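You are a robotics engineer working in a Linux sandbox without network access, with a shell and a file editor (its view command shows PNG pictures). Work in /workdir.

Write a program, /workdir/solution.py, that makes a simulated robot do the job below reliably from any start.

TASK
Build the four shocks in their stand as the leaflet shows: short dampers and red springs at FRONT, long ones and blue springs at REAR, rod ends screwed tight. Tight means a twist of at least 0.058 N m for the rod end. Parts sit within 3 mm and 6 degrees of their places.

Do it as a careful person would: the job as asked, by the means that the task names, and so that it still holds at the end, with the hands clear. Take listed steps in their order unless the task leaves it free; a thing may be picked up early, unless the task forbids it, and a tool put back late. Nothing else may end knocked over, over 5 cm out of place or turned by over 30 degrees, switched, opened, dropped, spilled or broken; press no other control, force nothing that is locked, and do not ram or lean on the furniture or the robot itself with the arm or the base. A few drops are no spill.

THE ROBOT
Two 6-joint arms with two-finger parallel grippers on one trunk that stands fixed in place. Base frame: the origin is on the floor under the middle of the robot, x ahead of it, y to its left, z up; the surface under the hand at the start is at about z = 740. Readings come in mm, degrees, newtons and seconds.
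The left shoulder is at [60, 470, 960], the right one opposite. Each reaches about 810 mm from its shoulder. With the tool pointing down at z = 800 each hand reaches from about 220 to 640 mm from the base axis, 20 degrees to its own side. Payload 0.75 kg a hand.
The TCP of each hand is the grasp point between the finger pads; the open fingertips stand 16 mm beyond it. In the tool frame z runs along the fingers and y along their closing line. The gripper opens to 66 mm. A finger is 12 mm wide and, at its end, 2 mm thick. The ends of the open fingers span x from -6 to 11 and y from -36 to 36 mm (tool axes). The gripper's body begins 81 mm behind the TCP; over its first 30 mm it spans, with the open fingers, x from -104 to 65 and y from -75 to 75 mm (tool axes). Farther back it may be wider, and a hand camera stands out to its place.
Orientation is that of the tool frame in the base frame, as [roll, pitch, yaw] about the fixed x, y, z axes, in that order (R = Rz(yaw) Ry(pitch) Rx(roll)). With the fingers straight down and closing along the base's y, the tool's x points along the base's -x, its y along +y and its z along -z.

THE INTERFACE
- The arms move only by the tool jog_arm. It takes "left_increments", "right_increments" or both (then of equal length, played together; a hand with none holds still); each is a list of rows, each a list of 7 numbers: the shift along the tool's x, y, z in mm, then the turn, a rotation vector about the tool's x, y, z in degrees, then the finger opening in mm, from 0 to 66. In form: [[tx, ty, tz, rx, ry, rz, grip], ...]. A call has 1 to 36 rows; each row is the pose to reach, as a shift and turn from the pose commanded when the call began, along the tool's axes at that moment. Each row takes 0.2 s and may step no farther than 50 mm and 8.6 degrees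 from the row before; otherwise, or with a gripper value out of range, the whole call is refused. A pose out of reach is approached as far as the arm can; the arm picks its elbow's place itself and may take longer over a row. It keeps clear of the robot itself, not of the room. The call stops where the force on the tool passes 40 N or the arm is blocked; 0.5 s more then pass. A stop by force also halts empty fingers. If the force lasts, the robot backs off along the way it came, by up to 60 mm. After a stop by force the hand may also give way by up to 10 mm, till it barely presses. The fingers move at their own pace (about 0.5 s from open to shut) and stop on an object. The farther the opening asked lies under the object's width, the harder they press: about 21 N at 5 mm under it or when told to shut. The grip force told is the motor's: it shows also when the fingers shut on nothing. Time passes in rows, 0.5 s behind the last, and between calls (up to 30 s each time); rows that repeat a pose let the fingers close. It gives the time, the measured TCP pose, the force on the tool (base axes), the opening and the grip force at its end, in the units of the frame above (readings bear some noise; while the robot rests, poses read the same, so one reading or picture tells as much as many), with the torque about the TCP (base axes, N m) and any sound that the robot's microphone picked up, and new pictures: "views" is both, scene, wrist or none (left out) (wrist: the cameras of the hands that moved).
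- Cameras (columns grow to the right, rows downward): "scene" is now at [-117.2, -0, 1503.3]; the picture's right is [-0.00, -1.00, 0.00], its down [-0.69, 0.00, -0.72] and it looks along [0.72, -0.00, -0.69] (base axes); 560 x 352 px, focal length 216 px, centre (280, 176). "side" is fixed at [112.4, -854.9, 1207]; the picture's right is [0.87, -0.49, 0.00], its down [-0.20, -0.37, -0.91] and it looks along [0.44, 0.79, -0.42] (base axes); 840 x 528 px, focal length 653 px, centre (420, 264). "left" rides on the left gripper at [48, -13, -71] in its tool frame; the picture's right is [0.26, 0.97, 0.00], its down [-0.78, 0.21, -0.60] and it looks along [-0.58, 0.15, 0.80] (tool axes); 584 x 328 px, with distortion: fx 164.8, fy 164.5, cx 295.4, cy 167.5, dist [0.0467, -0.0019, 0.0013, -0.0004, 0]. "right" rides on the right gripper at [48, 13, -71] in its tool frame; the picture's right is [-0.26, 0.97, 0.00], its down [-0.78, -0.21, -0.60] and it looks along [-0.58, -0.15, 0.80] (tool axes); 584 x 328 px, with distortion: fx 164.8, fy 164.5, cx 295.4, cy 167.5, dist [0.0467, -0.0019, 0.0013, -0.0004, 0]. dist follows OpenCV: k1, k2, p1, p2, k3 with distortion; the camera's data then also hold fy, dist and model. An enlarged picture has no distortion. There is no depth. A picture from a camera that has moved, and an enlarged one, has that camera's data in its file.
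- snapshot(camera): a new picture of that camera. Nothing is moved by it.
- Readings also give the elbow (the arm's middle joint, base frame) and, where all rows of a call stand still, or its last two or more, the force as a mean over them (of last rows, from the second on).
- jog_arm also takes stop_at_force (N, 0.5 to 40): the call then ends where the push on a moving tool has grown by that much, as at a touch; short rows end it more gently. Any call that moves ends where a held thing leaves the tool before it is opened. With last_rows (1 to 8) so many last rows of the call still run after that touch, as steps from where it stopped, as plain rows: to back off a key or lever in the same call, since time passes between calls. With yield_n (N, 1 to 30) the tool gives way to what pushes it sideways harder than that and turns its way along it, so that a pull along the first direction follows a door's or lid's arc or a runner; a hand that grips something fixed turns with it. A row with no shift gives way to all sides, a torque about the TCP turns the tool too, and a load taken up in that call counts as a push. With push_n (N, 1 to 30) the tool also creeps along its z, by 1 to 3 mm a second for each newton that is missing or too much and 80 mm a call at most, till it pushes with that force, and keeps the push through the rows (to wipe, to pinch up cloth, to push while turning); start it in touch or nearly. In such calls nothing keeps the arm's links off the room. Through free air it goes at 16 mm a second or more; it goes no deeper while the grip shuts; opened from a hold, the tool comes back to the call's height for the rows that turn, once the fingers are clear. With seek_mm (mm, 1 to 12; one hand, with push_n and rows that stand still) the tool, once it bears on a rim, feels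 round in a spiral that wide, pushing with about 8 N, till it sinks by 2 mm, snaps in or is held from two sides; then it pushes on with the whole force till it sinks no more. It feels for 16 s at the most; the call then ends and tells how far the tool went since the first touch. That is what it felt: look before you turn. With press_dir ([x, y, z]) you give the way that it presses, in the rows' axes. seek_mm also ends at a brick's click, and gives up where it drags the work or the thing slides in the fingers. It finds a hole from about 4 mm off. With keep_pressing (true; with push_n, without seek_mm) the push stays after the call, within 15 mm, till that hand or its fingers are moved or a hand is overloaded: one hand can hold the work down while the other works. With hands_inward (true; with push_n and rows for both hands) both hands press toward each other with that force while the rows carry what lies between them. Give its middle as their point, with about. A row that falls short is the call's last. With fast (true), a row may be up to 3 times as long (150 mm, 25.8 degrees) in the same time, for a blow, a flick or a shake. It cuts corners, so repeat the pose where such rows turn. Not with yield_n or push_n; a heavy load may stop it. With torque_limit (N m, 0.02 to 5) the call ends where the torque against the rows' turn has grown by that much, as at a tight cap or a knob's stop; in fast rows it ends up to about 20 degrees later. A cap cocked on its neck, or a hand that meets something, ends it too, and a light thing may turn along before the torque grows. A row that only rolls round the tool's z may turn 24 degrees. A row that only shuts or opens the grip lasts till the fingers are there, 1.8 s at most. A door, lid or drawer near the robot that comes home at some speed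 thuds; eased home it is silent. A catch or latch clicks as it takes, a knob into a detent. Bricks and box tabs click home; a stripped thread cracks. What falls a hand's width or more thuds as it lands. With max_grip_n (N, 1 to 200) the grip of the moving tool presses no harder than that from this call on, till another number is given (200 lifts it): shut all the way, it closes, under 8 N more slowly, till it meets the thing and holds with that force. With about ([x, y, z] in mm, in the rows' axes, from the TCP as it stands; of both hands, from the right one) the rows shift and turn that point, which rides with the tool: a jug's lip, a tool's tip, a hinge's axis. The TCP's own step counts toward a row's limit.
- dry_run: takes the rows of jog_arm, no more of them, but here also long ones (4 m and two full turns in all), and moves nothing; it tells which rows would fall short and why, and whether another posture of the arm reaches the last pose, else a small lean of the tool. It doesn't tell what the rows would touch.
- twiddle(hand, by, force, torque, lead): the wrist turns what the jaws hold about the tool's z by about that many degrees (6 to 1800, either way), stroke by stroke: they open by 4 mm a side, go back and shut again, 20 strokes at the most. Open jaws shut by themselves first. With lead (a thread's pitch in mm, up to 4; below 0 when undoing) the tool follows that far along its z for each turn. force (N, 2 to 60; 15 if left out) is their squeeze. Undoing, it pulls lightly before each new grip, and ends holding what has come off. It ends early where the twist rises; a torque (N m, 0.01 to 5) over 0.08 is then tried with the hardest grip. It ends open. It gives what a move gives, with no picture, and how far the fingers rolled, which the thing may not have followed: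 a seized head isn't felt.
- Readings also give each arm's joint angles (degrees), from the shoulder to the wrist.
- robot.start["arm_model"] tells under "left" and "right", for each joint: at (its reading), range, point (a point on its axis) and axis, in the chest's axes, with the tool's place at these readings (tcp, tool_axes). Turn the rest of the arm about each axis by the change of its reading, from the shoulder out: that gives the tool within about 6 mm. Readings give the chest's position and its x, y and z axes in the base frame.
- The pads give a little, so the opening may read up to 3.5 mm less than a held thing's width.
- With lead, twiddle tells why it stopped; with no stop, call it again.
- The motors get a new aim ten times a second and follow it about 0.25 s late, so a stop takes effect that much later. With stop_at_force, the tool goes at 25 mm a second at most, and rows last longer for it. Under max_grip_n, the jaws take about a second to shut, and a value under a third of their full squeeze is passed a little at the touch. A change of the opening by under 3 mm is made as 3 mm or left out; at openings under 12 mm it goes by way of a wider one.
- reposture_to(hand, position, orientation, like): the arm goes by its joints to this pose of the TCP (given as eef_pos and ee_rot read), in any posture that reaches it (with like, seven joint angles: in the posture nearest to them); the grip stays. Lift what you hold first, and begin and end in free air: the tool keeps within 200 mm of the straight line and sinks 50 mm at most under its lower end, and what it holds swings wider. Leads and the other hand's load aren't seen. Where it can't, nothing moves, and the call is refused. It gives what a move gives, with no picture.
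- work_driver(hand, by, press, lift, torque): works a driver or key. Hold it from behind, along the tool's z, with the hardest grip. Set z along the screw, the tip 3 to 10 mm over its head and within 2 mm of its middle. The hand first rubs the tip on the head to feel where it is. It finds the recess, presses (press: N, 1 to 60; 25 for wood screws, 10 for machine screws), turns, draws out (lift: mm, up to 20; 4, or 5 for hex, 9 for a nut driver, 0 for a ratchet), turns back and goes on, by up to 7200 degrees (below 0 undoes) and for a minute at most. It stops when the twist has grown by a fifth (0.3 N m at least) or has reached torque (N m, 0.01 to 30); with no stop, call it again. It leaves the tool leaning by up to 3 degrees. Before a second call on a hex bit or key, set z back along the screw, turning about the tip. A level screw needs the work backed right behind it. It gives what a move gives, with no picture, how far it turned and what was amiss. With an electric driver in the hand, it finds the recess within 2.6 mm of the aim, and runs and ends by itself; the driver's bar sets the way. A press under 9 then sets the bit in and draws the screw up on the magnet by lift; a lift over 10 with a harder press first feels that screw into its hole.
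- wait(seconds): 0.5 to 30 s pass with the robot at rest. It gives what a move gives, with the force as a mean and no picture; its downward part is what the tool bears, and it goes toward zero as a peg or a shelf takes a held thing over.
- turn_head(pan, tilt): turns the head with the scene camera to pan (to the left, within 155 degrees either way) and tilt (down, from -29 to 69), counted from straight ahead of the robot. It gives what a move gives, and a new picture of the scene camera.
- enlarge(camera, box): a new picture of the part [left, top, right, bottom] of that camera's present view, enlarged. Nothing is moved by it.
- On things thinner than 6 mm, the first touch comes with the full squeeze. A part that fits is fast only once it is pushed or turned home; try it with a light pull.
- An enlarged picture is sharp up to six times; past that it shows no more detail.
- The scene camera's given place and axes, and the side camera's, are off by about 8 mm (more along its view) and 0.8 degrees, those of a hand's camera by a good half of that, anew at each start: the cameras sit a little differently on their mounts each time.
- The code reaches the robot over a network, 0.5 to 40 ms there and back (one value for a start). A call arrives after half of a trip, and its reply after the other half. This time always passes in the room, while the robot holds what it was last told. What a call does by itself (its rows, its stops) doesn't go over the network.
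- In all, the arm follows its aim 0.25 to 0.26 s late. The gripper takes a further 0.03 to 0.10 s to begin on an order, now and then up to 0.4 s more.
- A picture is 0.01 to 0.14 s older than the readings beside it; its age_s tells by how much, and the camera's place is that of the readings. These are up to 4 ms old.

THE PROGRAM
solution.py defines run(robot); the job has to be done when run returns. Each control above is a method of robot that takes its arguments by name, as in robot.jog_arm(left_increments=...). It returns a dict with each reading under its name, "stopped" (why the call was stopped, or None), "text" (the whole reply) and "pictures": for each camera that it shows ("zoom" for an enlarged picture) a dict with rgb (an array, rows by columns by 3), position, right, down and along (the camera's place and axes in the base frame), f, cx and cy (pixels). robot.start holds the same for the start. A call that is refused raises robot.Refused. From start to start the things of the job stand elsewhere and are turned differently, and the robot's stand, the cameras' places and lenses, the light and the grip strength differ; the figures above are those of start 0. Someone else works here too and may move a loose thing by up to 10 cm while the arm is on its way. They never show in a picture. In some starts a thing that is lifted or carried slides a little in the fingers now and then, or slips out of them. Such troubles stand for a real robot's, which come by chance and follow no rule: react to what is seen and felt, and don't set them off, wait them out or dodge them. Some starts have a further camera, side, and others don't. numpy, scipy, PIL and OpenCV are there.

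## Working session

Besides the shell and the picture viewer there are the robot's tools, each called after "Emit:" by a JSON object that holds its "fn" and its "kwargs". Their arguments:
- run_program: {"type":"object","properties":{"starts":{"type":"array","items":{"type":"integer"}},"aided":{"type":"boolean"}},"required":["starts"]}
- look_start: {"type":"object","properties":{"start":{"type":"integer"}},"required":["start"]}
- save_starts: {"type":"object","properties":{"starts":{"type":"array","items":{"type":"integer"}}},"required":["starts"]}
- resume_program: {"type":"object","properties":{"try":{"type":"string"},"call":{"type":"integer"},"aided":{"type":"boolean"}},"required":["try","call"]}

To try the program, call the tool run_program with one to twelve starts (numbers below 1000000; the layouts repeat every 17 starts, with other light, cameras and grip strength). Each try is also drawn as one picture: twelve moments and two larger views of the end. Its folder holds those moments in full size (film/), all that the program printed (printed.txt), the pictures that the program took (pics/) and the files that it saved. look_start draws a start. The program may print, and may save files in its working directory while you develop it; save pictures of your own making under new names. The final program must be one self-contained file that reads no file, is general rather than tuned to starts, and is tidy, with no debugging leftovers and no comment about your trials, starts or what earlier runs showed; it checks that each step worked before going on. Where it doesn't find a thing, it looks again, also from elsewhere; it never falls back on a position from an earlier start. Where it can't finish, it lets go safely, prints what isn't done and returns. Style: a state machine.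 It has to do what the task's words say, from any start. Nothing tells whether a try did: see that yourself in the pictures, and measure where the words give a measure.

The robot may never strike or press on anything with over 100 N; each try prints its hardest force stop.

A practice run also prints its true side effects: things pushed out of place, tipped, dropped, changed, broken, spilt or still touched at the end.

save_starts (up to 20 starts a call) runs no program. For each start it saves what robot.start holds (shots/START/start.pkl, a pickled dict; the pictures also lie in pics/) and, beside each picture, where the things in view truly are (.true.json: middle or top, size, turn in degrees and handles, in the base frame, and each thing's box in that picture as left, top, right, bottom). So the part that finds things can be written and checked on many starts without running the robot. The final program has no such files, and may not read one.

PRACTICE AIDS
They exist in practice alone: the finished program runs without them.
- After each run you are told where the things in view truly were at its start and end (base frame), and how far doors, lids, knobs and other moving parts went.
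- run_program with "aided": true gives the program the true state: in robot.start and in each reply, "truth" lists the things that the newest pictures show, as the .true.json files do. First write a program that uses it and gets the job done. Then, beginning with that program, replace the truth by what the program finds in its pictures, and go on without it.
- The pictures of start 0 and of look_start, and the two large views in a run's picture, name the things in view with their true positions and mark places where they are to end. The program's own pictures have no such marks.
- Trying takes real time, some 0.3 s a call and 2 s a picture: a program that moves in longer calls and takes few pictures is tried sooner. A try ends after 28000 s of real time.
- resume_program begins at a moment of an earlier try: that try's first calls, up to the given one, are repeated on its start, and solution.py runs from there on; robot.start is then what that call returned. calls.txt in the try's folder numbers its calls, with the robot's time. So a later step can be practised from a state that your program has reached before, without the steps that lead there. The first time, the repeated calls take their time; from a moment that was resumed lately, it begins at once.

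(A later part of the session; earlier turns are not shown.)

```bash
cd /workdir; cat src/e_bench.py
```

```text
# ---------------------------------------------------------------- what stands where

CELL = 2.5
CELLS = stack(np.arange(190, 860, CELL)[:, None], np.arange(-660, 660, CELL), 0)


def chart(views, points, picture):
    """What picture(view) shows at these points in each view; nan where they are hidden."""
    layers = []
    for view in views:
        uv = view.project(points)
        layers.append(np.where(view.inside(uv) & (sample(view.blocked, uv) < 0.5), sample(picture(view), uv), np.nan))
    return np.array(layers)


def shown(views, height, colour):
    """The cells over which some view shows that colour."""
    return (chart(views, CELLS + height * Z, lambda view: view.colour(colour)) > 0.5).any(0)


def morph(mask, operation, radius):
    size = 2 * int(radius / CELL) + 1
    disc = cv2.getStructuringElement(cv2.MORPH_ELLIPSE, (size, size))
    return cv2.morphologyEx(np.pad(mask, size).astype(np.uint8), operation, disc)[size:-size, size:-size] > 0


def blobs(mask, least_area, cells=CELLS):
    """The cells of each connected patch of at least that many square mm."""
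    count, labels, stats, _ = cv2.connectedComponentsWithStats(mask.astype(np.uint8))
    return [cells[labels == k] for k in range(1, count) if stats[k, cv2.CC_STAT_AREA] * CELL ** 2 >= least_area]


def bare(views, part):
    """Whether some view shows the mat or a board through the part's place."""
    heights = part.middle + part.height * np.linspace(-0.15, 0.15 + 0.25 * (part.kind == "rod end"), 5)
    for view in views:
        points = np.array([part.at(h) + spread(3.1, 1.5, view.R.T[:2]) for h in heights])
        ground = chart([view], points, lambda view: np.maximum(view.colour("mat"), view.colour("wood")))
        own = chart([view], points, lambda view: evidence(view, part.shape, part.p))
        if part.radius * view.scale(part.p) > 3 and ground.mean() > 0.75 and own.mean() < 0.05:
            return True
    return False


class Bench:
    """The stand with the parts mounted in each slot, the loose parts, and what else is in the way."""

    def __init__(self):
        self.stand = self.table = None
        self.boards, self.leaflet, self.deck, self.loose = {}, [], [], []
        self.shocks = [[] for _ in SLOT_PLACES]
        self.tight = [False] * len(SLOT_PLACES)

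    def slot(self, index):
        p, R = self.stand
        return p + SLOT_PLACES[index] * R[:, 1]

    def mounted(self):
        return [part for shock in self.shocks for part in shock]

    def due(self, index, kind, long=None):
        """A part of that kind at its final place in that slot."""
        long = index >= 2 if long is None else long
        height = {"damper": 0, "spring": 34, "cup": 88, "rod end": 101.8}[kind] + 16 * long * (kind in KINDS[2:])
        return Part(kind, long, self.slot(index) + (height - TAB) * Z, self.stand[1])

    def wanting(self, part):
        """The slots that still lack a part of that sort."""
        return [index for index, shock in enumerate(self.shocks)
                if len(shock) <= KINDS.index(part.kind) and str(self.due(index, part.kind)) == str(part)]

    def parked(self, index):
        """The loose damper that waits in that slot, if any."""
        return next((part for part in self.loose if part.kind == "damper" and norm((part.p - self.slot(index))[:2]) < 6), None)

    def stand_slabs(self):
        if self.stand is None:
            return []
        p, R = self.stand
        return [Slab(p, atan2(R[1, 0], R[0, 0]), (23, half), top) for half, top in ((121, STAND_TOP), (143, 8))]

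    def obstacles(self, *left_out, more=()):
        parts = [part for part in self.loose + self.mounted() if part not in left_out] + list(more)
        boards = list(self.boards.values())
        pegs = [peg for board in boards for peg in board.pegs()
                if not any(part.upright() and norm((part.p - peg)[:2]) < 6 for part in self.loose)]
        return Obstacles([post for part in parts for post in part.posts()], self.stand_slabs() + boards + self.leaflet + self.deck, pegs)

    def missing(self):
        """One part of each sort that is short, and how many are."""
        names = [str(part) for part in self.loose + self.mounted()]
        sorts = [(Part(kind, long), 2) for kind in KINDS[:2] for long in (False, True)] + [(Part(kind), 4) for kind in KINDS[2:]]
        return [(part, count - names.count(str(part))) for part, count in sorts if names.count(str(part)) < count]

    def lacking(self):
        return sum(count for _, count in self.missing())

    def find_stand(self, views):
        found = []
        for cells in blobs(shown(views, STAND_TOP, "red"), 400):
            shifts, p = spread(8, 2.0), cells.mean(0) + [0, -56, STAND_TOP]
            for R in rot_z(np.array([0.0, -4, 4])):
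                scores = sum(match(views, shape, p, R, shifts) for shape in STAND) / len(STAND)
                found.append((scores.max(), p + shifts[scores.argmax()], R))
        score, p, R = max(found, key=lambda item: item[0], default=(0, None, None))
        if score > 0.5:
            self.stand = fit(views, STAND, p, R, [3, 3, 0.2, 0.02, 0.02, 3])[:2]

    def find_table(self, views):
        """Finds the leaflet, by the long straight edge at which the mat ends, and the mat's free extent."""
        layers = chart(views, CELLS, lambda view: view.colour("mat"))
        share = ((np.nansum(layers, 0) + 0.03) / (np.isfinite(layers).sum(0) + 0.1)).astype(np.float32)
        found = []
        for yaw in np.arange(-25.0, 26.0):
            places = stack(np.arange(590, 850, CELL)[:, None], np.arange(-500, 500, CELL), 0) @ rot_z(yaw).T
            mat = sample(share, (places - CELLS[0, 0])[..., 1::-1] / CELL)
            score = ndimage.uniform_filter1d(mat[:-16] - mat[3:-13] - 0.2 * mat[16:], int(430 / CELL), axis=1)
            row, column = np.unravel_index(score.argmax(), score.shape)
            found.append((score.max(), Slab(places[row, column] + 94 * heading(yaw), yaw, (92, 222), 300, 0.3)))
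        self.leaflet = [max(found, key=lambda item: item[0])[1]]
        table = morph(morph(morph((layers > 0.5).any(0), cv2.MORPH_OPEN, 8), cv2.MORPH_CLOSE, 70), cv2.MORPH_ERODE, 15)
        self.table = table & ~np.any([slab.aside(CELLS) < 3 for slab in self.stand_slabs() + self.leaflet], 0)

    def find_boards(self, views):
        """Finds the dampers' rack and the rod ends' peg board."""
        wood = shown(views, 1, "wood") & shown(views, BOARD_TOP - 1, "wood") & self.table
        wood &= ~shown(views, 0, "mat") & ~shown(views, BOARD_TOP - 1, "mat")
        for cells in blobs(morph(morph(wood, cv2.MORPH_OPEN, 3), cv2.MORPH_CLOSE, 16), 4000):
            middle, size, yaw = cv2.minAreaRect(cells[:, :2].astype(np.float32))
            yaw, size = (yaw, size) if size[0] < size[1] else (yaw + 90, size[::-1])
            top = RACK_TOP if size[0] + size[1] > 235 else BOARD_TOP
            if size[1] > 155:
                self.boards[top] = Slab(np.r_[middle, 0], wrap(yaw, 180), np.array(size) / 2 + 1, top)

    def floor(self, points):
        """The height of the mat or board under these points."""
        return np.max([0 * points[..., 0]] + [top * (board.aside(points) < 0) for top, board in self.boards.items()], 0)

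    def gone(self, views):
        return [part for part in self.loose + self.mounted() if bare(views, part)]

    def forget(self, parts):
        self.loose = [part for part in self.loose if part not in parts]
        for index, shock in enumerate(self.shocks):
            while any(part in parts for part in shock):
                shock.pop()
                self.tight[index] = False

    def forget_loose(self):
        self.loose = [part for part in self.loose if any(part is self.parked(index) for index in range(4))]

    def proposals(self, views, sort):
        """Resting poses in which a part of that sort would explain a patch of its colour, each with its score."""
        blurred = {id(view): cv2.blur(view.colour(sort.shape.colour), (5, 5)) for view in views}
        floor = self.floor(CELLS)
        for order, (height, attitudes) in enumerate(sort.rests()):
            points = CELLS + (floor + height)[..., None] * Z
            layers = chart(views, points, lambda view: blurred[id(view)])
            agreed = ((layers > 0.3).sum(0) > (layers <= 0.3).sum(0)) & self.table
            if sort.kind == "damper" and order == 0:
                rack = self.boards.get(RACK_TOP)
                agreed &= rack is not None and (floor == RACK_TOP) & (np.abs((CELLS - rack.middle) @ heading(rack.yaw)) < 12)
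            for cells in blobs(morph(agreed, cv2.MORPH_CLOSE, 3), 12 if sort.height < 30 else 150, points):
                middle = cells.mean(0)
                poses = [(middle - sort.middle * R[:, 2], R) for R in attitudes]
                score, p, R = search(views, sort.shape, poses[::2], cells[::len(cells) // 150 + 1] - middle)
                if score > 0.3:
                    poses = [(p + sort.middle * (R - other)[:, 2], other) for other in attitudes if norm(rotvec(other @ R.T)) < 20]
                    score, p, R = search(views, sort.shape, poses, spread(2.6, 1.2))
                    yield score - 0.03 * (order > 0), sort.moved(p, R)

    def refine(self, views, part, reach):
        """Fits a resting part to the views, in the ways that it may rest; returns the match and the share that fits."""
        middle, rests, small = part.at(part.middle), part.rests(), part.height < 30
        poses = [part.moved(part.p, R) for R in rests[0][1] @ part.R] if part.upright() else []
        if small or not part.upright():
            ground = np.r_[middle[:2], self.floor(middle)]
            poses += [part.resting(ground + height * Z, R) for height, attitudes in rests[not small:] for R in attitudes
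                      if small or angle(R[:, 2], part.R[:, 2]) < 50]
        rolls = np.arange(0, 180, 12.0) if part.kind == "damper" and not part.upright() else [0.0]
        turn = 0.1 if part.upright() and part.kind in KINDS[:2] else 15
        part.p, part.R, *quality = locate(views, part.detail(), [(pose.p, pose.R) for pose in poses], spread(reach, 1.0),
                                          [2, 2, 0.5, 0.05, 0.05, turn], part.middle, rolls)
        return quality

    def find_mounted(self, views):
        """Adds the missing parts that these views show at their places in the stand."""
        for index, shock in enumerate(self.shocks):
            if len(shock) < len(KINDS) and not self.parked(index):
                due = [self.due(index, KINDS[len(shock)], long) for long in ([None] if shock else [False, True])]
                score, part = max(((match(views, part.shape, part.p, part.R)[0], part) for part in due), key=lambda item: item[0])
                if score > 0.55 and any(str(sort) == str(part) for sort, _ in self.missing()) and not bare(views, part):
                    (shock if index in self.wanting(part) else self.loose).append(part)

    def find_parts(self, views, least):
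        """Adds the loose parts, not yet accounted for, that match these views at least that well."""
        outlines = [slab.corners() for slab in self.stand_slabs()]
        views = [view.masked(outlines + [piece for part in self.loose + self.mounted() for piece in part.hull()], 1.5) for view in views]
        low = [view.masked([slab.corners() for slab in self.leaflet]) for view in views]
        found = [item for sort, _ in self.missing() for item in self.proposals(low if sort.height < 30 else views, sort)]
        for score, part in sorted(found, key=lambda item: -item[0] - 0.1 * (item[1].kind == "damper")):
            wanted = any(str(sort) == str(part) for sort, _ in self.missing())
            apart = all(part.distance(other) > -6 for other in self.loose)
            if wanted and apart and score > least and match(views, part.shape, part.p, part.R)[0] > least - 0.08:
                self.refine(views, part, 2.0)
                if part.kind == "damper" and part.upright():
                    part.R = rot_z(self.boards[RACK_TOP].yaw)
                self.loose.append(part)
                views = [view.masked(part.hull(), 0.5) for view in views]
```

```bash
cd /workdir; cat src/g_job.py
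```

```text
# ---------------------------------------------------------------- the job

# Hand poses as x, distance to the hand's own side, z, azimuth and lean.
CALIBRATION_POSES = [(330, 330, 200, 20, 0), (330, 330, 185, -60, 0), (330, 330, 185, 100, 0), (300, 80, 185, 55, 0),
                     (400, 50, 185, 50, 35), (380, 150, 185, 85, 30), (400, 300, 185, -15, 30), (430, 420, 185, 10, 25),
                     (400, 420, 185, 10, -20), (520, 100, 185, 40, 20)]
LOOKOUTS = np.array([(190, 280, 430, 8, 26), (270, 170, 380, 5, 8), (400, 430, 370, 45, 25)])
LOOKOUT_SHIFT = np.array([(20, 60, -20, -15, -13), (90, -10, -20, 10, 8), (60, 20, -20, 20, -5)])
TIGHTENING = 0.14    # N m as read at the wrist: what the task asks for, and twice the reading's scatter
PITCH, THREAD_TRAVEL = 0.7, 4.9
MOST_HOPS, MOST_TROUBLES = 90, 20


class Job:
    """The state machine: each state is a method that returns the next state."""

    def __init__(self, robot):
        self.robot, self.bench = robot, Bench()
        self.arms = [Arm(robot, "right"), Arm(robot, "left")]
        self.sketches, self.failed = [], []
        self.hop = None
        self.hops = self.troubles = self.lost = self.searches = 0

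    def run(self, state):
        while state:
            try:
                state = state()
            except (Trouble, self.robot.Refused) as trouble:
                note("TROUBLE", state.__name__, trouble)
                self.troubles += 1
                state = self.recover if self.troubles < MOST_TROUBLES + 5 else None
        self.report()

    # --- getting about

    def other(self, arm):
        return self.arms[arm is self.arms[0]]

    def ceiling(self):
        return 168.0 if self.bench.stand is None else self.bench.obstacles().ceiling()

    def planner(self):
        return Planner(self.arms, self.bench, self.failed)

    def travel(self, arm, p, R, grip=None):
        """Goes up, over everything, and ends at this pose or straight over it."""
        ceiling = self.ceiling()
        arm.rise(ceiling)
        arm.swing(arm.over(p, R, ceiling), R, ceiling, Obstacles([], self.bench.leaflet), grip)

    def go_to(self, arm, station, grip=None):
        x, y, z, facing, lean = station
        p = np.array([x, -arm.mirror * y, z], float)
        if norm(arm.pose()[0] - p) > 20:
            self.travel(arm, p, attitude(arm.mirror * facing, lean), grip)

    def park(self, arm):
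        self.go_to(arm, LOOKOUTS[0], 0)

    def watch(self, arm, point):
        """Sends the other hand to where its camera sees the point from the side; returns the hands that see it."""
        watcher, obstacles = self.other(arm), self.bench.obstacles()
        distance, facing = (a.ravel() for a in np.meshgrid([150.0, 200.0, 260.0], SPINS))
        R = attitude(facing, 35)
        p = np.r_[point[:2], max(self.ceiling() + 18, 175)] - distance[:, None] * heading(facing)
        cost = posture_cost(watcher, p, R) + ((np.abs(wrap(facing - azimuth(arm.pose()[1]))) - 90) / 15) ** 2 + distance / 30
        busy = cKDTree(np.r_[arm.bulk() @ arm.pose()[1].T + arm.pose()[0], arm.links(arm.q)])
        for k in np.flatnonzero(cost < NEVER):
            hand, camera = gripper_points(66) @ R[k].T + p[k], p[k] + R[k] @ watcher.camera_seat[0]
            ray = point + 8 * Z + np.arange(28, norm(camera - point), 6)[:, None] * unit(camera - point)
            room = busy.query(np.r_[hand, watcher.links(watcher.joints(p[k], R[k]))])[0].min()
            cost[k] += NEVER * (room < 70 or obstacles.clearance(hand) < 10) + 20 * ramp(room, 110, 70) + 30 * ramp(obstacles.clearance(ray), 8, 0)
        best = cost.argmin()
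        note("watch", facing[best], distance[best], cost[best])
        if cost[best] >= NEVER:
            return [arm]
        self.travel(watcher, p[best], R[best], 66)
        return [arm, watcher]

    # --- measuring

    def close_up(self, arm, points, margin, *shown):
        """An enlarged view of these points, with the parts that may confuse it hidden."""
        view = arm.zoom(arm.look(), points, margin)
        p, R = self.other(arm).pose()
        outlines = [finger @ R.T + p for finger in finger_points(self.other(arm).gap)]
        outlines += [piece for part in self.bench.loose + self.bench.mounted() if part not in shown for piece in part.hull()]
        return view.masked([piece for piece in outlines if view.inside(view.project(piece)).any()])

    def sight(self, arm, part):
        """Measures a resting part from close by."""
        view = self.close_up(arm, part.ends(), 24, part)
        middle, before = part.at(part.middle), part.R
        score, share = self.bench.refine([view], part, 12.0)
        part.R = max(part.R @ rot_z(np.arange(0, 360, 1 if part.round else 180)), key=lambda R: np.sum(R * before))
        note("sight", score, share, part.at(part.middle) - middle, rotvec(part.R @ before.T))
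        keep("sight", view, part.detail(), part.p, part.R)
        return score > 0.5 and share > 0.45

    def gauge(self, eyes, entry):
        """Measures how the part sits in the hand, against the stand or cup that it is to meet at entry."""
        arm, part, slot = self.hop.arm, self.hop.part, self.hop.slot
        shock = [] if slot is None else self.bench.shocks[slot]
        guide = [] if slot is None else {"damper": STAND, "rod end": [CUP_EDGES]}.get(part.kind, [])
        guide_p, guide_R = (shock[-1].p, shock[-1].R) if shock else self.bench.stand
        p, R = arm.pose()
        points = [entry, p + R @ part.seat[0], p + R @ PAD]
        points += [guide_p + 4 * Z] if guide == [CUP_EDGES] else [guide_p + np.sign(SLOT_PLACES[slot]) * 50 * guide_R[:, 1]] if guide else []
        views = [self.close_up(eye, points, 14, *shock) for eye in eyes]
        p, R = arm.pose()
        part.p, part.R = p + R @ part.seat[0], R @ part.seat[1]
        for view in views if guide else []:
            ray = unit(guide_p - view.p)
            across = unit(np.cross(Z, ray))
            frame = np.array([across, np.cross(ray, across), ray]).T
            seen, _, share = fit([view.masked(part.hull(), 2)], guide, guide_p, guide_R, [2, 2, 0.3, 0.01, 0.01, 0.01], frame=frame)
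            view.p = view.p - (seen - guide_p) * (share > 0.3)
            note(" guide", share, (seen - guide_p) @ frame)
            keep("guide", view, guide[-1], guide_p, guide_R)
        if guide == STAND:
            views = [view.masked([piece @ guide_R.T + guide_p for piece in STAND[2].pieces], 0.3) for view in views]
        shape, pads = part.detail(held=True), p + R @ PAD
        poses = [(pads + turn @ (part.p - pads), turn @ part.R) for turn in rot(np.arange(-24.0, 25.0, 6.0)[:, None] * R[:, 1])]
        found_p, found_R, score, share = locate(views, shape, poses, spread(8, 1.0, (R[:, 0], R[:, 2])), [3, 3, 3, 5, 5, 0.1 if part.round else 8],
                                                part.waist, [-20, -7, 7, 20] if part.kind == "damper" else [0])
        note("gauge", score, share, found_p - part.p, rotvec(found_R @ part.R.T))
        for view in views: keep("held", view, shape, found_p, found_R)
        if share < 0.5:
            raise Trouble(f"the {part} does not show between the fingers")
        part.p, part.R, part.seat = found_p, found_R, (R.T @ (found_p - p), R.T @ found_R)

    # --- states

    def calibrate(self):
        """Fits each arm's model to where its camera finds itself over the mat's grid."""
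        for arm in self.arms:
            arm.anchor(arm.joints(np.array([300, -arm.mirror * 330, 280.0]), attitude(0, 0)))
        for arm in self.arms:
            arm.calibration[12:15] = self.arms[0].calibration[12:15]
            for station in CALIBRATION_POSES:
                self.travel(arm, np.array(station[:3]) * [1.0, -arm.mirror, 1.0], attitude(arm.mirror * station[3], station[4]))
                view = arm.look(9.0 if not arm.sightings else 4.5 if len(arm.sightings) < 3 else 3.0)
                if view.errors is not None:
                    arm.sightings.append((arm.q, view.p, view.R, view.errors))
                    self.sketches.append(view)
                    arm.calibrate()
            note("calibrated", len(arm.sightings), arm.calibration[:6], arm.calibration[12:15])
            self.park(arm)
        self.bench.deck = [Slab(np.mean([arm.calibration[12:15] for arm in self.arms], 0), 0, (190, 620), 96)]
        return self.search

    def survey(self):
        """Checks that the parts are still where they were."""
        for arm in self.arms:
            self.park(arm)
        changed = self.bench.lacking() > self.lost or self.bench.gone([arm.look() for arm in self.arms])
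        return self.search if changed else self.choose

    def search(self):
        """Looks from more and more places, other ones at each repeat, for the parts that are not accounted for."""
        bench, views = self.bench, []
        for lookout, least in zip(LOOKOUTS + self.searches * LOOKOUT_SHIFT, (0.8, 0.7, 0.5)):
            for arm in self.arms:
                self.go_to(arm, lookout, 0)
            views += [arm.panorama() for arm in self.arms]
            if bench.stand is None:
                bench.find_stand(views)
                if bench.stand is None:
                    continue
                bench.find_table(views + self.sketches)
                self.sketches = []
            bench.find_boards(views)
            note("gone", [str(part) for part in bench.gone(views)])
            bench.forget(bench.gone(views))
            bench.find_mounted(views)
            bench.find_parts(views, least)
            if not bench.lacking():
                break
        note("search", len(views), [(str(part), count) for part, count in bench.missing()])
        shot(self, views)
        self.lost = bench.lacking()
        for arm in self.arms:
            self.park(arm)
        return self.choose

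    def choose(self):
        """Takes up the leaflet's steps in their order."""
        bench = self.bench
        checkpoint(self)
        self.hops += 1
        if all(bench.tight) or self.hops > MOST_HOPS or self.troubles > MOST_TROUBLES:
            return self.finish
        slack = [slot for slot, shock in enumerate(bench.shocks) if len(shock) == len(KINDS) and not bench.tight[slot]]
        if slack:
            self.hop = self.planner().turning(slack[0])
            note("HOP turn", self.hops, describe(self.hop))
            return self.inspect
        self.hop = bench.stand and self.planner().next_hop(KINDS[min(map(len, bench.shocks))])
        if self.hop:
            note("HOP", self.hops, describe(self.hop))
            self.searches = 0
            return self.pick
        self.searches += 1
        bench.forget_loose()
        return self.search if self.searches < 3 else self.finish

    def pick(self):
        """Goes over the part, measures it and takes it."""
        hop, bench = self.hop, self.bench
        arm, part, waist, opening = hop.arm, hop.part, hop.waist(), hop.opening()
        (p, R), access = hop.grasp_pose(), self.planner().access(hop)
        hover = (np.concatenate(part.hull())[:, 2].max() - part.at(waist)[2] + 24) * Z
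        steeply = part.upright() and part.height > 50 and leaning(R) > 30
        if steeply:
            steep = attitude(azimuth(R), 25)
            self.travel(arm, p + arm.lengths[2] * (steep - R)[:, 2] * [1, 1, 0], steep, opening)
        else:
            self.travel(arm, p, R, opening)
            arm.move(p + hover, R)
        if not self.sight(arm, part):
            bench.forget_loose()
            raise Trouble(f"the {part} is not where it was")
        (planned_p, planned_R), (p, R) = (p, R), hop.grasp_pose()
        if norm(p - planned_p) > 8 or norm(rotvec(R @ planned_R.T)) > 14:
            self.failed.append((part.at(part.middle), planned_R))
            return self.choose
        if self.planner().access(hop) > access + 5:
            return self.choose
        if steeply:
            self.travel(arm, p, R)
            arm.look()
        arm.settle(p + 0.6 * hover, R, 2.0, 2)
        error = arm.settle(p, R, 0.9, 4)
        if error > 3.5:
            bench.forget_loose()
            raise Trouble(f"something is in the way of the {part}")
        p, R = arm.pose()
        gap, by_faces = arm.squeeze(0), abs(hop.grasp[0, 1]) > 0.7
        gaps = [(5.5, 14.6), (21, 25.5)] if hop.pinch else [part.gaps] if part.kind != "rod end" else [(5.5, 10.5) if by_faces else (11, 14.6)]
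        note("grip", error, gap)
        bench.loose.remove(part)
        if not any(low < gap < high for low, high in gaps):
            arm.squeeze(opening)
            raise Trouble(f"the fingers did not close on the {part}")
        arm.held, part.seat = part, ((part.at(waist) - p) @ R * [1, 0, 1] - waist * hop.grasp[2], hop.grasp.T)
        return self.carry

    def carry(self):
        arm, part, goal = self.hop.arm, self.hop.part, self.hop.goal
        R, gap = goal.R @ self.hop.grasp, arm.gap
        self.travel(arm, goal.p - R @ part.seat[0], R)
        note("carried", arm.gap)
        if arm.gap < min(gap - 2, 5):
            raise Trouble(f"the {part} has left the fingers")
        return self.place if goal.upright() and not self.hop.pinch else self.lay_down

    def lay_down(self):
        """Lays the part on the mat; the search then finds how it has come to lie."""
        arm, part, goal = self.hop.arm, self.hop.part, self.hop.goal
        waist = self.hop.waist()
        R, point = goal.R @ self.hop.grasp, part.seat[0] + waist * part.seat[1][:, 2]
        depth = arm.lower(point, goal.at(waist), R, 1.0)
        note("laid", depth)
        self.let_go(arm, self.hop.opening())
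        return self.survey

    def place(self):
        """Lowers the part upright onto the mat, into its slot, or onto its shock."""
        arm, part, goal, slot = self.hop.arm, self.hop.part, self.hop.goal, self.hop.slot
        # Height over the goal at which the part meets what takes it, and the least and most that it has to go on from there.
        height, least, most = (0.0, -2.0, 1.5) if slot is None else {
            "damper": (TAB, 12.0, 15.7), "spring": (part.neck - 34, part.neck - 39, part.neck - 36),
            "cup": (20.0, 14.5, 21.0), "rod end": (6.2, -0.5, 3.0)}[part.kind]
        entry, eyes = goal.p + height * Z, None
        hover = (44 if part.kind == "spring" and slot is not None else 18) * Z
        R = goal.R @ self.hop.grasp
        for attempt in range(5):
            arm.move(entry + hover - R @ part.seat[0], R)
            eyes = eyes or self.watch(arm, entry)
            for _ in range(2):
                self.gauge(eyes, entry)
                R = turn_between(part.R[:, 2], Z) @ arm.pose()[1]
                if part.kind == "damper":
                    R = rot_z(wrap(azimuth(goal.R) - azimuth(R @ part.seat[1]), 180)) @ R
                else:
                    R = min(rot_z(np.array([0.0, -8, 8, -16, 16])) @ R,
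                            key=lambda R: posture_cost(arm, entry + hover - R @ part.seat[0], R) >= NEVER)
                if norm(rotvec(R @ arm.pose()[1].T)) < 7:
                    break
                arm.move(entry + hover - R @ part.seat[0], R)
            if posture_cost(arm, goal.p - R @ part.seat[0], R) >= NEVER:
                raise Trouble(f"the {part} has slid too far in the fingers")
            depth = arm.lower(part.seat[0], entry, R, min(most, 21))
            if most > 21 and depth > 19:
                arm.move(entry - most * Z - R @ part.seat[0], R, free=False)
                depth = (entry - arm.spot(part.seat[0]))[2]
            note("depth", depth, traced())
            for eye in eyes[1:]: keep("down", eye.zoom(eye.look(), [entry, entry + 15 * Z], 15))
            if slot is not None and part.kind == "rod end":
                if least < depth < most:
                    return self.start_thread
            elif depth > least:
                return self.release
        raise Trouble(f"the {part} does not go home")

    def let_go(self, arm, opening):
        arm.relax()
        arm.squeeze(opening)
        arm.held = None
        arm.rise(self.ceiling())

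    def release(self):
        """Opens the fingers and measures how the part has come to stand."""
        bench, (_, arm, part, _, goal, slot, _) = self.bench, self.hop
        part.p, part.R = goal.p, goal.R
        bench.loose.append(part)
        self.let_go(arm, part.opening)
        shock = [] if slot is None else bench.shocks[slot]
        views = [self.close_up(eye, part.ends(), 16, part, *shock) for eye in self.arms if norm(eye.pose()[0] - part.p) < 350]
        shifts = np.concatenate([spread(3, 1.0) + z * Z for z in range(-2, 12)])
        p, R, score, share = locate(views, part.detail(), [(part.p, part.R)], shifts, [2, 2, 3, 3, 3, 20 * (part.kind == "rod end") + 0.1], part.middle)
        offset = p + part.middle * R[:, 2] - part.at(part.middle)
        note("check", score, share, offset, rotvec(R @ part.R.T))
        for view in views: keep("check", view, part.detail(), p, R)
        if score < 0.35 or share < 0.4:
            bench.loose.remove(part)
        elif slot is None:
            part.p = part.p + offset * [1, 1, 0]
        elif offset[2] > 2.0:
            part.p = part.p + offset
        elif slot in bench.wanting(part):
            bench.loose.remove(part)
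            shock.append(part)
        return self.survey

    def start_thread(self):
        """Gives the rod end its first turn, in the grip that brought it."""
        _, arm, part, grasp, goal, slot, _ = self.hop
        arm.relax()
        self.park(self.other(arm))
        eye, pad = goal.at(part.waist + THREAD_TRAVEL), part.seat[0] + part.waist * part.seat[1][:, 2]
        R = arm.pose()[1]
        arm.glide(arm.cone(eye - 5 * Z, pad, R, wrap(azimuth(goal.R @ grasp) - azimuth(R)) - STROKE), dwell=1, free=False)
        offset = arm.spot(pad) - eye
        note("first", offset, arm.gap)
        if offset[2] < -3.2:
            raise Trouble("the rod end has slipped off the rod")
        part.p, part.R = goal.p + THREAD_TRAVEL * Z, rot_z(azimuth(arm.pose()[1]))
        self.bench.shocks[slot].append(part)
        arm.squeeze(part.opening)
        arm.held = None
        return self.screw

    def screw(self):
        """Turns the rod end stroke by stroke, the hand swinging round the rod, till two grips in a row meet the twist."""
        _, arm, part, grasp, goal, slot, _ = self.hop
        first, lean = azimuth(goal.R @ grasp), leaning(goal.R @ grasp)
        last, met = first - STROKE, 0
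        now = last - 15 + (azimuth(part.R) - last + 15) % 90
        self.park(self.other(arm))
        for stroke in range(48):
            eye = part.at(part.waist)
            start = min(now + (86 if now < last + 20 else 4), first)
            R = attitude(start, lean)
            if norm(arm.spot(PAD) - eye) > 15:
                self.travel(arm, eye - R @ PAD, R, part.opening)
                arm.move(eye + 20 * Z - R @ PAD, R)
            else:
                arm.glide(arm.cone(eye, PAD, attitude(now, lean), start - now), dwell=2)
            error = arm.settle(eye - R @ PAD, R, 1.8, 3)
            gap = arm.squeeze(0)
            if gap < 4:
                raise Trouble("the rod end is not between the fingers")
            height = max(part.p[2] - goal.p[2], 0.0)
            path = arm.cone(goal.at(part.waist + height - 4), PAD, R, last - start)
            tight = arm.turn(path, TIGHTENING, 1 if met else 2 if height < 2 else len(path))
            now = last + wrap(azimuth(arm.pose()[1]) - last)
            stroked(arm, start, now, error, gap, tight)
            part.p = goal.at(height - PITCH * (start - now - 4) / 360)
            met = met + 1 if tight and start - now < 35 else int(tight)
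            arm.squeeze(part.opening)
            if met == 2:
                break
        note("screwed", stroke, met, strokes())
        arm.relax()
        self.bench.tight[slot] = met == 2
        return self.inspect

    def inspect(self):
        """Measures the rod end on its rod: it has to be down on its cup, to have met the twist there, and to stand upright."""
        bench, (_, arm, part, grasp, goal, slot, _) = self.bench, self.hop
        R = rot_z(-STROKE / 2) @ goal.R @ grasp
        self.travel(arm, goal.at(part.waist) - R @ PAD, R, 40)
        eyes, foot, spins = self.watch(arm, goal.p), bench.slot(slot), part.rests()[0][1]
        points = [goal.p - 12 * Z, goal.at(part.height + THREAD_TRAVEL)]
        offset = None
        for margin, reach in ((12, 2.0), (12, 2.0), (32, 5.0)):
            self.robot.wait(seconds=8.0 if offset is not None else 2.0)
            views = [self.close_up(eye, points, margin, *bench.shocks[slot]) for eye in eyes]
            shifts = np.concatenate([spread(reach, 0.3 * reach + 0.4) + z * Z for z in range(-1, 8)])
            poses = [(foot + tilt @ (goal.p - foot), tilt @ spin) for tilt in rot(spread(12.1 * (reach > 2), 4.0)) for spin in spins]
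            p, R, score, share = locate(views, part.shape, poses, shifts, [2, 2, 3, 2, 2, 15], 12)
            offset = p + 12 * R[:, 2] - goal.at(12)
            note("seated", score, share, offset, angle(R[:, 2], Z))
            for view in views: keep("seated", view, part.shape, p, R)
            if score > 0.75 and share > 0.6 and norm(offset[:2]) < 2:
                break
        if score < 0.45:
            bench.forget([part])
            return self.survey
        part.p, part.R = goal.p + offset, rot_z(azimuth(R))
        bench.tight[slot] &= offset[2] < 1.2 and norm(offset) < 3
        self.hops += not bench.tight[slot]
        return self.survey if bench.tight[slot] or self.hops > MOST_HOPS else self.screw

    def recover(self):
        """Frees the hands after trouble: what they still hold goes back onto the mat."""
        if self.hop:
            place = self.hop.goal if self.hop.arm.held else self.hop.part
            self.failed.append((place.at(place.middle), place.R @ self.hop.grasp))
        for arm in self.arms:
            if not arm.held or arm.gap < 4:
                arm.held = None
                arm.squeeze(max(arm.grip, arm.gap + 12 * (arm.gap < 30)))
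            arm.regain()
        for arm in self.arms:
            if arm.held:
                self.park(self.other(arm))
                self.hop = self.planner().put_away(arm)
                note("HOP away", describe(self.hop))
                return self.carry
        return self.survey

    def finish(self):
        for arm in self.arms:
            self.park(arm)
        return None

    def report(self):
        for index, shock in enumerate(self.bench.shocks):
            lacking = KINDS[len(shock):] or ["tightening"] * (not self.bench.tight[index])
            if lacking:
                print(f"Not done: shock {index + 1} from the front lacks its {', '.join(lacking)}.")


def run(robot):
    job = Job(robot)
    job.run(job.calibrate)
```

```bash
cd /workdir; cat src/f_plan.py
```

```text
# ---------------------------------------------------------------- planning

TILTS = np.arange(-150.0, 151.0, 5.0)     # of the fingers against a part's axis
SPINS = np.arange(-180.0, 180.0, 7.5)     # of the fingers round it
STROKE = 90.0
SPOTS = stack(np.array([290.0, 355.0, 420.0])[:, None], np.arange(-280.0, 281.0, 70.0), 0).reshape(-1, 3)
NEVER = 1000.0
PINCH_OPENING = 34


class Hop(namedtuple("Hop", "cost arm part grasp goal slot pinch", defaults=[NEVER] + [None] * 6)):
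    """One pick and place: the tool's attitude in the part's frame, the part as it is to end, and its slot if any.

    A pinch, given as the height on the part's axis, is a grasp that lets the part turn in the fingers.
    """

    def waist(self):
        return self.pinch or self.part.waist

    def opening(self):
        return PINCH_OPENING if self.pinch else self.part.opening

    def grasp_pose(self):
        R = self.part.R @ self.grasp
        return pads_at(self.part.at(self.waist()), R, self.part.floor()), R


def pads_at(point, R, floor=0.0):
    """The TCP that puts the pads at the point, or higher where the fingertips would touch the floor."""
    dip = 5 * np.abs(R[..., 2, 2]) + 5.3 * np.abs(R[..., 2, 0])
    return point + np.maximum(floor + 0.8 + dip - point[2], 0)[..., None] * Z - R @ PAD


def posture_cost(arm, p, R):
    """Grows as the arm nears a joint limit, full stretch or a straight wrist."""
    q = arm.joints(p, R)
    room = stack(arm.margin(q) / 10, (q[..., 2] - 12) / 24, (q[..., 4] - 12) / 18).min(-1)
    return np.where(room > 0.15, 10 * np.clip(1 - room, 0, 1) ** 2, NEVER) + np.abs(q[..., 3]) / 90 + np.abs(q[..., 5]) / 120


def access_cost(arm, obstacles, p, R, gap, floor, leeway=0.0):
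    """Cost of coming straight down to each pose from over the obstacles and working there with that opening."""
    cost = posture_cost(arm, p, R)
    for lift in np.linspace(0, max(obstacles.ceiling() - floor, 20), 4)[1:]:
        fit = cost < NEVER
        cost[fit] = np.maximum(cost[fit], posture_cost(arm, p[fit] + lift * Z, R[fit]))
    fit, hand, floor = cost < NEVER, gripper_points(gap), min(floor, STAND_TOP)
    if fit.any():
        heights = R[fit][:, 2] @ hand.T + p[fit][:, 2:] + np.where(hand[:, 2] > -10, 7, -1) - floor
        room = np.min([obstacles.room(p[fit], R[fit], gap, floor) + leeway, heights.min(1),
                       1.5 * obstacles.peg_room(p[fit], R[fit], gap) + leeway / 3], 0)
        cost[fit] += np.where(room > 1.0, 14 * np.clip(1 - room / 8, 0, 1) ** 2, NEVER)
    return cost


def grasps(part):
    """The tool's attitudes in the part's frame, by tilt and spin; a rod end is held by its rim or by its faces."""
    return attitude(SPINS[::12] if part.kind == "rod end" else SPINS, TILTS[:, None])


def alike(part, cost):
    """For each grasp, the least cost among the grasps that hold the part in the same way."""
    if part.round:
        return np.broadcast_to(cost.min(-1, keepdims=True), cost.shape)
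    return np.minimum(cost, np.roll(cost, cost.shape[-1] // 2, -1))


def hold_costs(arm, obstacles, part, attitudes=None):
    """Cost, by attitude and grasp, of working on the part where it is; the attitudes turn it round its waist."""
    tools = (part.R[None] if attitudes is None else attitudes)[:, None, None] @ grasps(part)
    usable = (np.abs(tools[..., 2, 1]) < 0.1) & (tools[..., 2, 2] < -0.3)
    cost = np.full(usable.shape, NEVER)
    if usable.any():
        _, first, index = np.unique(np.round(tools[usable].reshape(-1, 9) @ np.sqrt(np.arange(2, 11)) ** 3, 5), True, True)
        R, floor = tools[usable][first], part.floor()
        cost[usable] = access_cost(arm, obstacles, pads_at(part.at(part.waist), R, floor), R, part.opening, floor)[index]
    return cost


def slot_costs(arm, obstacles, part):
    """Attitudes of a part at its place in the stand, and the cost of each grasp; a rod end needs room for a stroke."""
    attitudes = rot_z(SPINS) if part.kind == "rod end" else part.R[None]
    cost = hold_costs(arm, obstacles, part, attitudes)
    if part.kind == "rod end":
        sweep = np.array([np.roll(cost, k, 0) for k in range(int(STROKE / 7.5) + 1)])
        cost = 0.7 * sweep.max(0) + 0.3 * sweep.mean(0) + NEVER * (sweep.max(0) >= NEVER) + [0, 25, 0, 25]
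    if part.kind == "damper":
        cost = np.max([np.roll(cost, k, -1) for k in (-1, 0, 1)], 0)
    cost = cost + 0.25 * np.minimum(np.max([np.roll(cost, k, 1) for k in (-2, -1, 1, 2)], 0) - cost, 20).clip(0)
    backward = np.where((TILTS < -20) & (part.kind == "damper"), 25, NEVER)
    steep = np.where(part.kind == "rod end", 15 * (TILTS > 50), 0)
    return attitudes, cost + np.where(TILTS < 15, backward, ((TILTS - 32) / 14) ** 2 + steep)[:, None]


class Planner:
    """Chooses the next pick and place, by way of free slots or of the mat where one grasp does not do."""

    def __init__(self, arms, bench, failed):
        self.arms, self.bench, self.failed, self.memo = arms, bench, failed, {}

    def remembered(self, function, part, *arguments):
        key = function.__name__, part if part.kind == "damper" else str(part), arguments
        if key not in self.memo:
            self.memo[key] = function(part, *arguments)
        return self.memo[key]

    def surroundings(self, part, later):
        """The obstacles without that part; if later, with the shocks as they will stand when it is due."""
        kinds = KINDS[:KINDS.index(part.kind)] if later else []
        return self.bench.obstacles(part, more=[self.bench.due(index, kind) for index in range(4) for kind in kinds])

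    def shunned(self, part, tools):
        """Extra cost of the tool's attitudes that are like those of failed tries on the same spot."""
        tried = [R for point, R in self.failed if norm(point - part.at(part.middle)) < 15]
        return sum((12 * np.exp((np.sum(tools * R, (-1, -2)) - 3) / 0.15) for R in tried), np.zeros(tools.shape[:-2]))

    def access(self, hop):
        """The cost of reaching the hop's grasp, with the part as it is known now."""
        p, R = hop.grasp_pose()
        return access_cost(hop.arm, self.bench.obstacles(hop.part), p[None], R[None], hop.opening(), hop.part.floor(), 3.0)[0]

    def slot_options(self, part, index):
        """The poses of the part in that slot, and the cost by arm, pose and grasp."""
        goal = self.bench.due(index, part.kind, part.long if part.kind == "damper" else None)
        tables = [slot_costs(arm, self.surroundings(part, True), goal) for arm in self.arms]
        attitudes, costs = tables[0][0], np.array([cost for _, cost in tables])
        return [(goal, R, index) for R in attitudes], costs + self.shunned(goal, attitudes[:, None, None] @ grasps(goal))

    def free_spots(self, reach=36.0):
        obstacles = self.bench.obstacles()
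        around = np.concatenate([ring(radius, 5) for radius in np.arange(reach, 10, -18)])
        return [spot for spot in SPOTS if obstacles.clearance(around + spot) > 10]

    def stations(self, part, upright):
        """Places where the part may wait, like slot_options."""
        bench, rests, options = self.bench, part.rests()[:1 if upright else None], []
        if part.kind == "damper":
            free = [index for index in range(4) if not bench.shocks[index] and not bench.parked(index)]
            options = [self.remembered(self.slot_options, part, index) for index in free]
            rests = [(height, rot_z(SPINS[::2]) @ part.R) for height, _ in rests[1:]]
        obstacles = self.surroundings(part if part.kind == "damper" else Part(part.kind, part.long), True)
        for spot in self.free_spots(36 if upright else max(36, part.waist)):
            for height, attitudes in rests:
                goal = part.resting(spot + height * Z, attitudes[0])
                goal.p[:2] += (spot - goal.at(part.waist))[:2]
                costs = np.array([hold_costs(arm, obstacles, goal, attitudes) for arm in self.arms])
                costs += self.shunned(goal, attitudes[:, None, None] @ grasps(goal)) + 2 * (spot[0] < 300)
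                options.append(([(goal, R, None) for R in attitudes], costs))
        return options

    def route(self, part, fetch=False, later=False):
        """The first hop of the part's cheapest way into the stand; if fetch, a hop to a place where it can wait."""
        bench, hop_cost = self.bench, 25 if part.kind == "damper" else 12
        options = [self.remembered(self.slot_options, part, index) for index in bench.wanting(part) if bench.parked(index) in (None, part)]
        if not options:
            return Hop()
        faces = np.array([0, 3, 0, 3]) if part.kind == "rod end" else 0
        start = np.array([hold_costs(arm, self.surroundings(part, later), part)[0] for arm in self.arms])
        start += faces + self.shunned(part, part.R @ grasps(part))
        places, costs = sum((item[0] for item in options), []), np.concatenate([item[1] for item in options], 1)
        onward = alike(part, costs.min(1))
        options = self.remembered(self.stations, part, part.upright()) if fetch or (start + onward).min() > hop_cost + 3 else []
        costs = costs + NEVER * fetch
        if options:
            waiting = np.concatenate([item[1] for item in options], 1)
            for _ in range(3):
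                via = waiting + ((waiting + faces + onward[:, None]).min((0, 2, 3)) + hop_cost)[:, None, None]
                onward = np.minimum(onward, alike(part, via.min(1)))
            places, costs = places + sum((item[0] for item in options), []), np.concatenate([costs, via], 1)
        total = start + alike(part, costs.min(1))
        side, tilt, spin = np.unravel_index(total.argmin(), total.shape)
        choice = np.where(alike(part, np.arange(total.shape[-1]) != spin), np.inf, costs[side, :, tilt])
        place, turned = np.unravel_index(choice.argmin(), choice.shape)
        (goal, R, slot), held = places[place], grasps(part)[tilt]
        goal = goal.resting(goal.at(part.waist), R @ held[turned] @ held[spin].T, part.waist)
        return Hop(total.min(), self.arms[side], part, held[spin], goal, slot)

    def pinch(self, part, leeway):
        """A hop that brings a lying rod end out into the open, gripped any way round; leeway shrinks the obstacles."""
        tools, floor, best = attitude(SPINS, TILTS[np.abs(TILTS - 5) < 48, None]), part.floor(), Hop()
        obstacles, spots = self.bench.obstacles(part), self.free_spots()
        crosswise = np.abs(tools[..., 1] @ part.R[:, 2])
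        awkward = 10 * crosswise * np.sqrt(1 - crosswise ** 2) + 2 * crosswise + self.shunned(part, tools)
        for arm, waist in itertools.product(self.arms, (12.5, 4.0, 19.0)):
            point = part.at(waist)
            start = access_cost(arm, obstacles, pads_at(point, tools, floor), tools, PINCH_OPENING, floor, leeway) + awkward
            start += (waist != 12.5) * (2 + NEVER * (crosswise > 0.4))
            for spot in sorted(spots, key=lambda spot: norm(spot - [365, -arm.mirror * 170, 0]))[:3 * (start.min() < best.cost)]:
                there = spot + (point[2] - floor) * Z
                end = access_cost(arm, obstacles, pads_at(there, tools), tools, PINCH_OPENING, 0)
                total = start + end.min(1, keepdims=True)
                lean, spin = np.unravel_index(total.argmin(), total.shape)
                if total.min() < best.cost:
                    grasp = part.R.T @ tools[lean, spin]
                    goal = part.resting(there, tools[lean, end[lean].argmin()] @ grasp.T, waist)
                    best = Hop(total.min(), arm, part, grasp, goal, None, waist)
        return best

    def put_away(self, arm):
        """A hop that ends with the held part on a free spot of the mat, as nearly at rest as the hand allows."""
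        part, obstacles, best = arm.held, self.bench.obstacles(), Hop(np.inf)
        tools = attitude(SPINS, TILTS[np.abs(TILTS - 5) < 53, None])
        tilt = angle(tools @ part.seat[1][:, 2], Z)
        unrest = np.minimum(np.abs(tilt - 90), tilt + NEVER * (part.kind == "damper"))
        points = part.in_hand() @ tools.mT
        for spot in SPOTS:
            p = spot - points[..., 2].min(-1)[..., None] * Z
            cost = access_cost(arm, obstacles, p, tools, PINCH_OPENING, 0) + unrest / 2 + norm(spot - [355, -arm.mirror * 100, 0]) / 40
            cost += 5 * (obstacles.ROOM - obstacles.clearance(ring(part.height / 2 + 25, 5) + spot))
            pick = np.unravel_index(cost.argmin(), cost.shape)
            if cost.min() < best.cost:
                goal = part.moved(p[pick] + tools[pick] @ part.seat[0], tools[pick] @ part.seat[1])
                best = Hop(cost.min(), arm, part, part.seat[1].T, goal, None, part.waist)
        return best

    def turning(self, index):
        """The hand and the stroke with which the rod end in that slot is best turned."""
        part = self.bench.shocks[index][-1]
        places, costs = self.slot_options(part, index)
        side, place, tilt, spin = np.unravel_index(costs.argmin(), costs.shape)
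        goal, R, _ = places[place]
        return Hop(costs.min(), self.arms[side], part, grasps(part)[tilt, spin], goal.moved(goal.p, R), index)

    def way_out(self, part, fetch=False):
        """The part's route, or a pinch where the route of a lying rod end is poor."""
        hop = self.route(part, fetch)
        if part.kind == "rod end" and not part.upright() and hop.cost > 50:
            pinches = [self.pinch(part, leeway) for leeway in (0, 3)]
            hop = min(hop, *(pinch._replace(cost=pinch.cost + extra) for pinch, extra in zip(pinches, (50, 75))), key=lambda hop: hop.cost)
        return hop

    def next_hop(self, kind):
        """The next hop towards mounting a part of that kind, or None."""
        bench = self.bench
        spare = [part for part in bench.loose if part.kind != "damper"]
        if kind == "damper":
            for part in spare:
                if bench.stand_slabs()[0].aside(part.p) < 170 and part.p[0] > bench.stand[0][0] - 50:
                    later = self.route(part, later=True).cost
                    hop = self.way_out(part, fetch=True) if later > 15 else Hop()
                    if hop.cost < min(later - 3, NEVER):
                        return hop
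        due = [part for part in bench.loose if part.kind == kind]
        if kind == "damper":
            due = [part for part in due if part.long] or due
        hop = min((self.way_out(part) for part in due), key=lambda hop: hop.cost, default=Hop())
        if hop.cost < NEVER:
            return hop
        goals = due + [bench.due(index, kind) for part in due for index in bench.wanting(part)]
        distances = {part: min((part.distance(goal) for goal in goals if goal is not part), default=np.inf) for part in spare}
        hops = (self.way_out(part, fetch=True) for part in sorted(spare, key=distances.get) if distances[part] < 110)
        return next((hop for hop in hops if hop.cost < NEVER), None)
```

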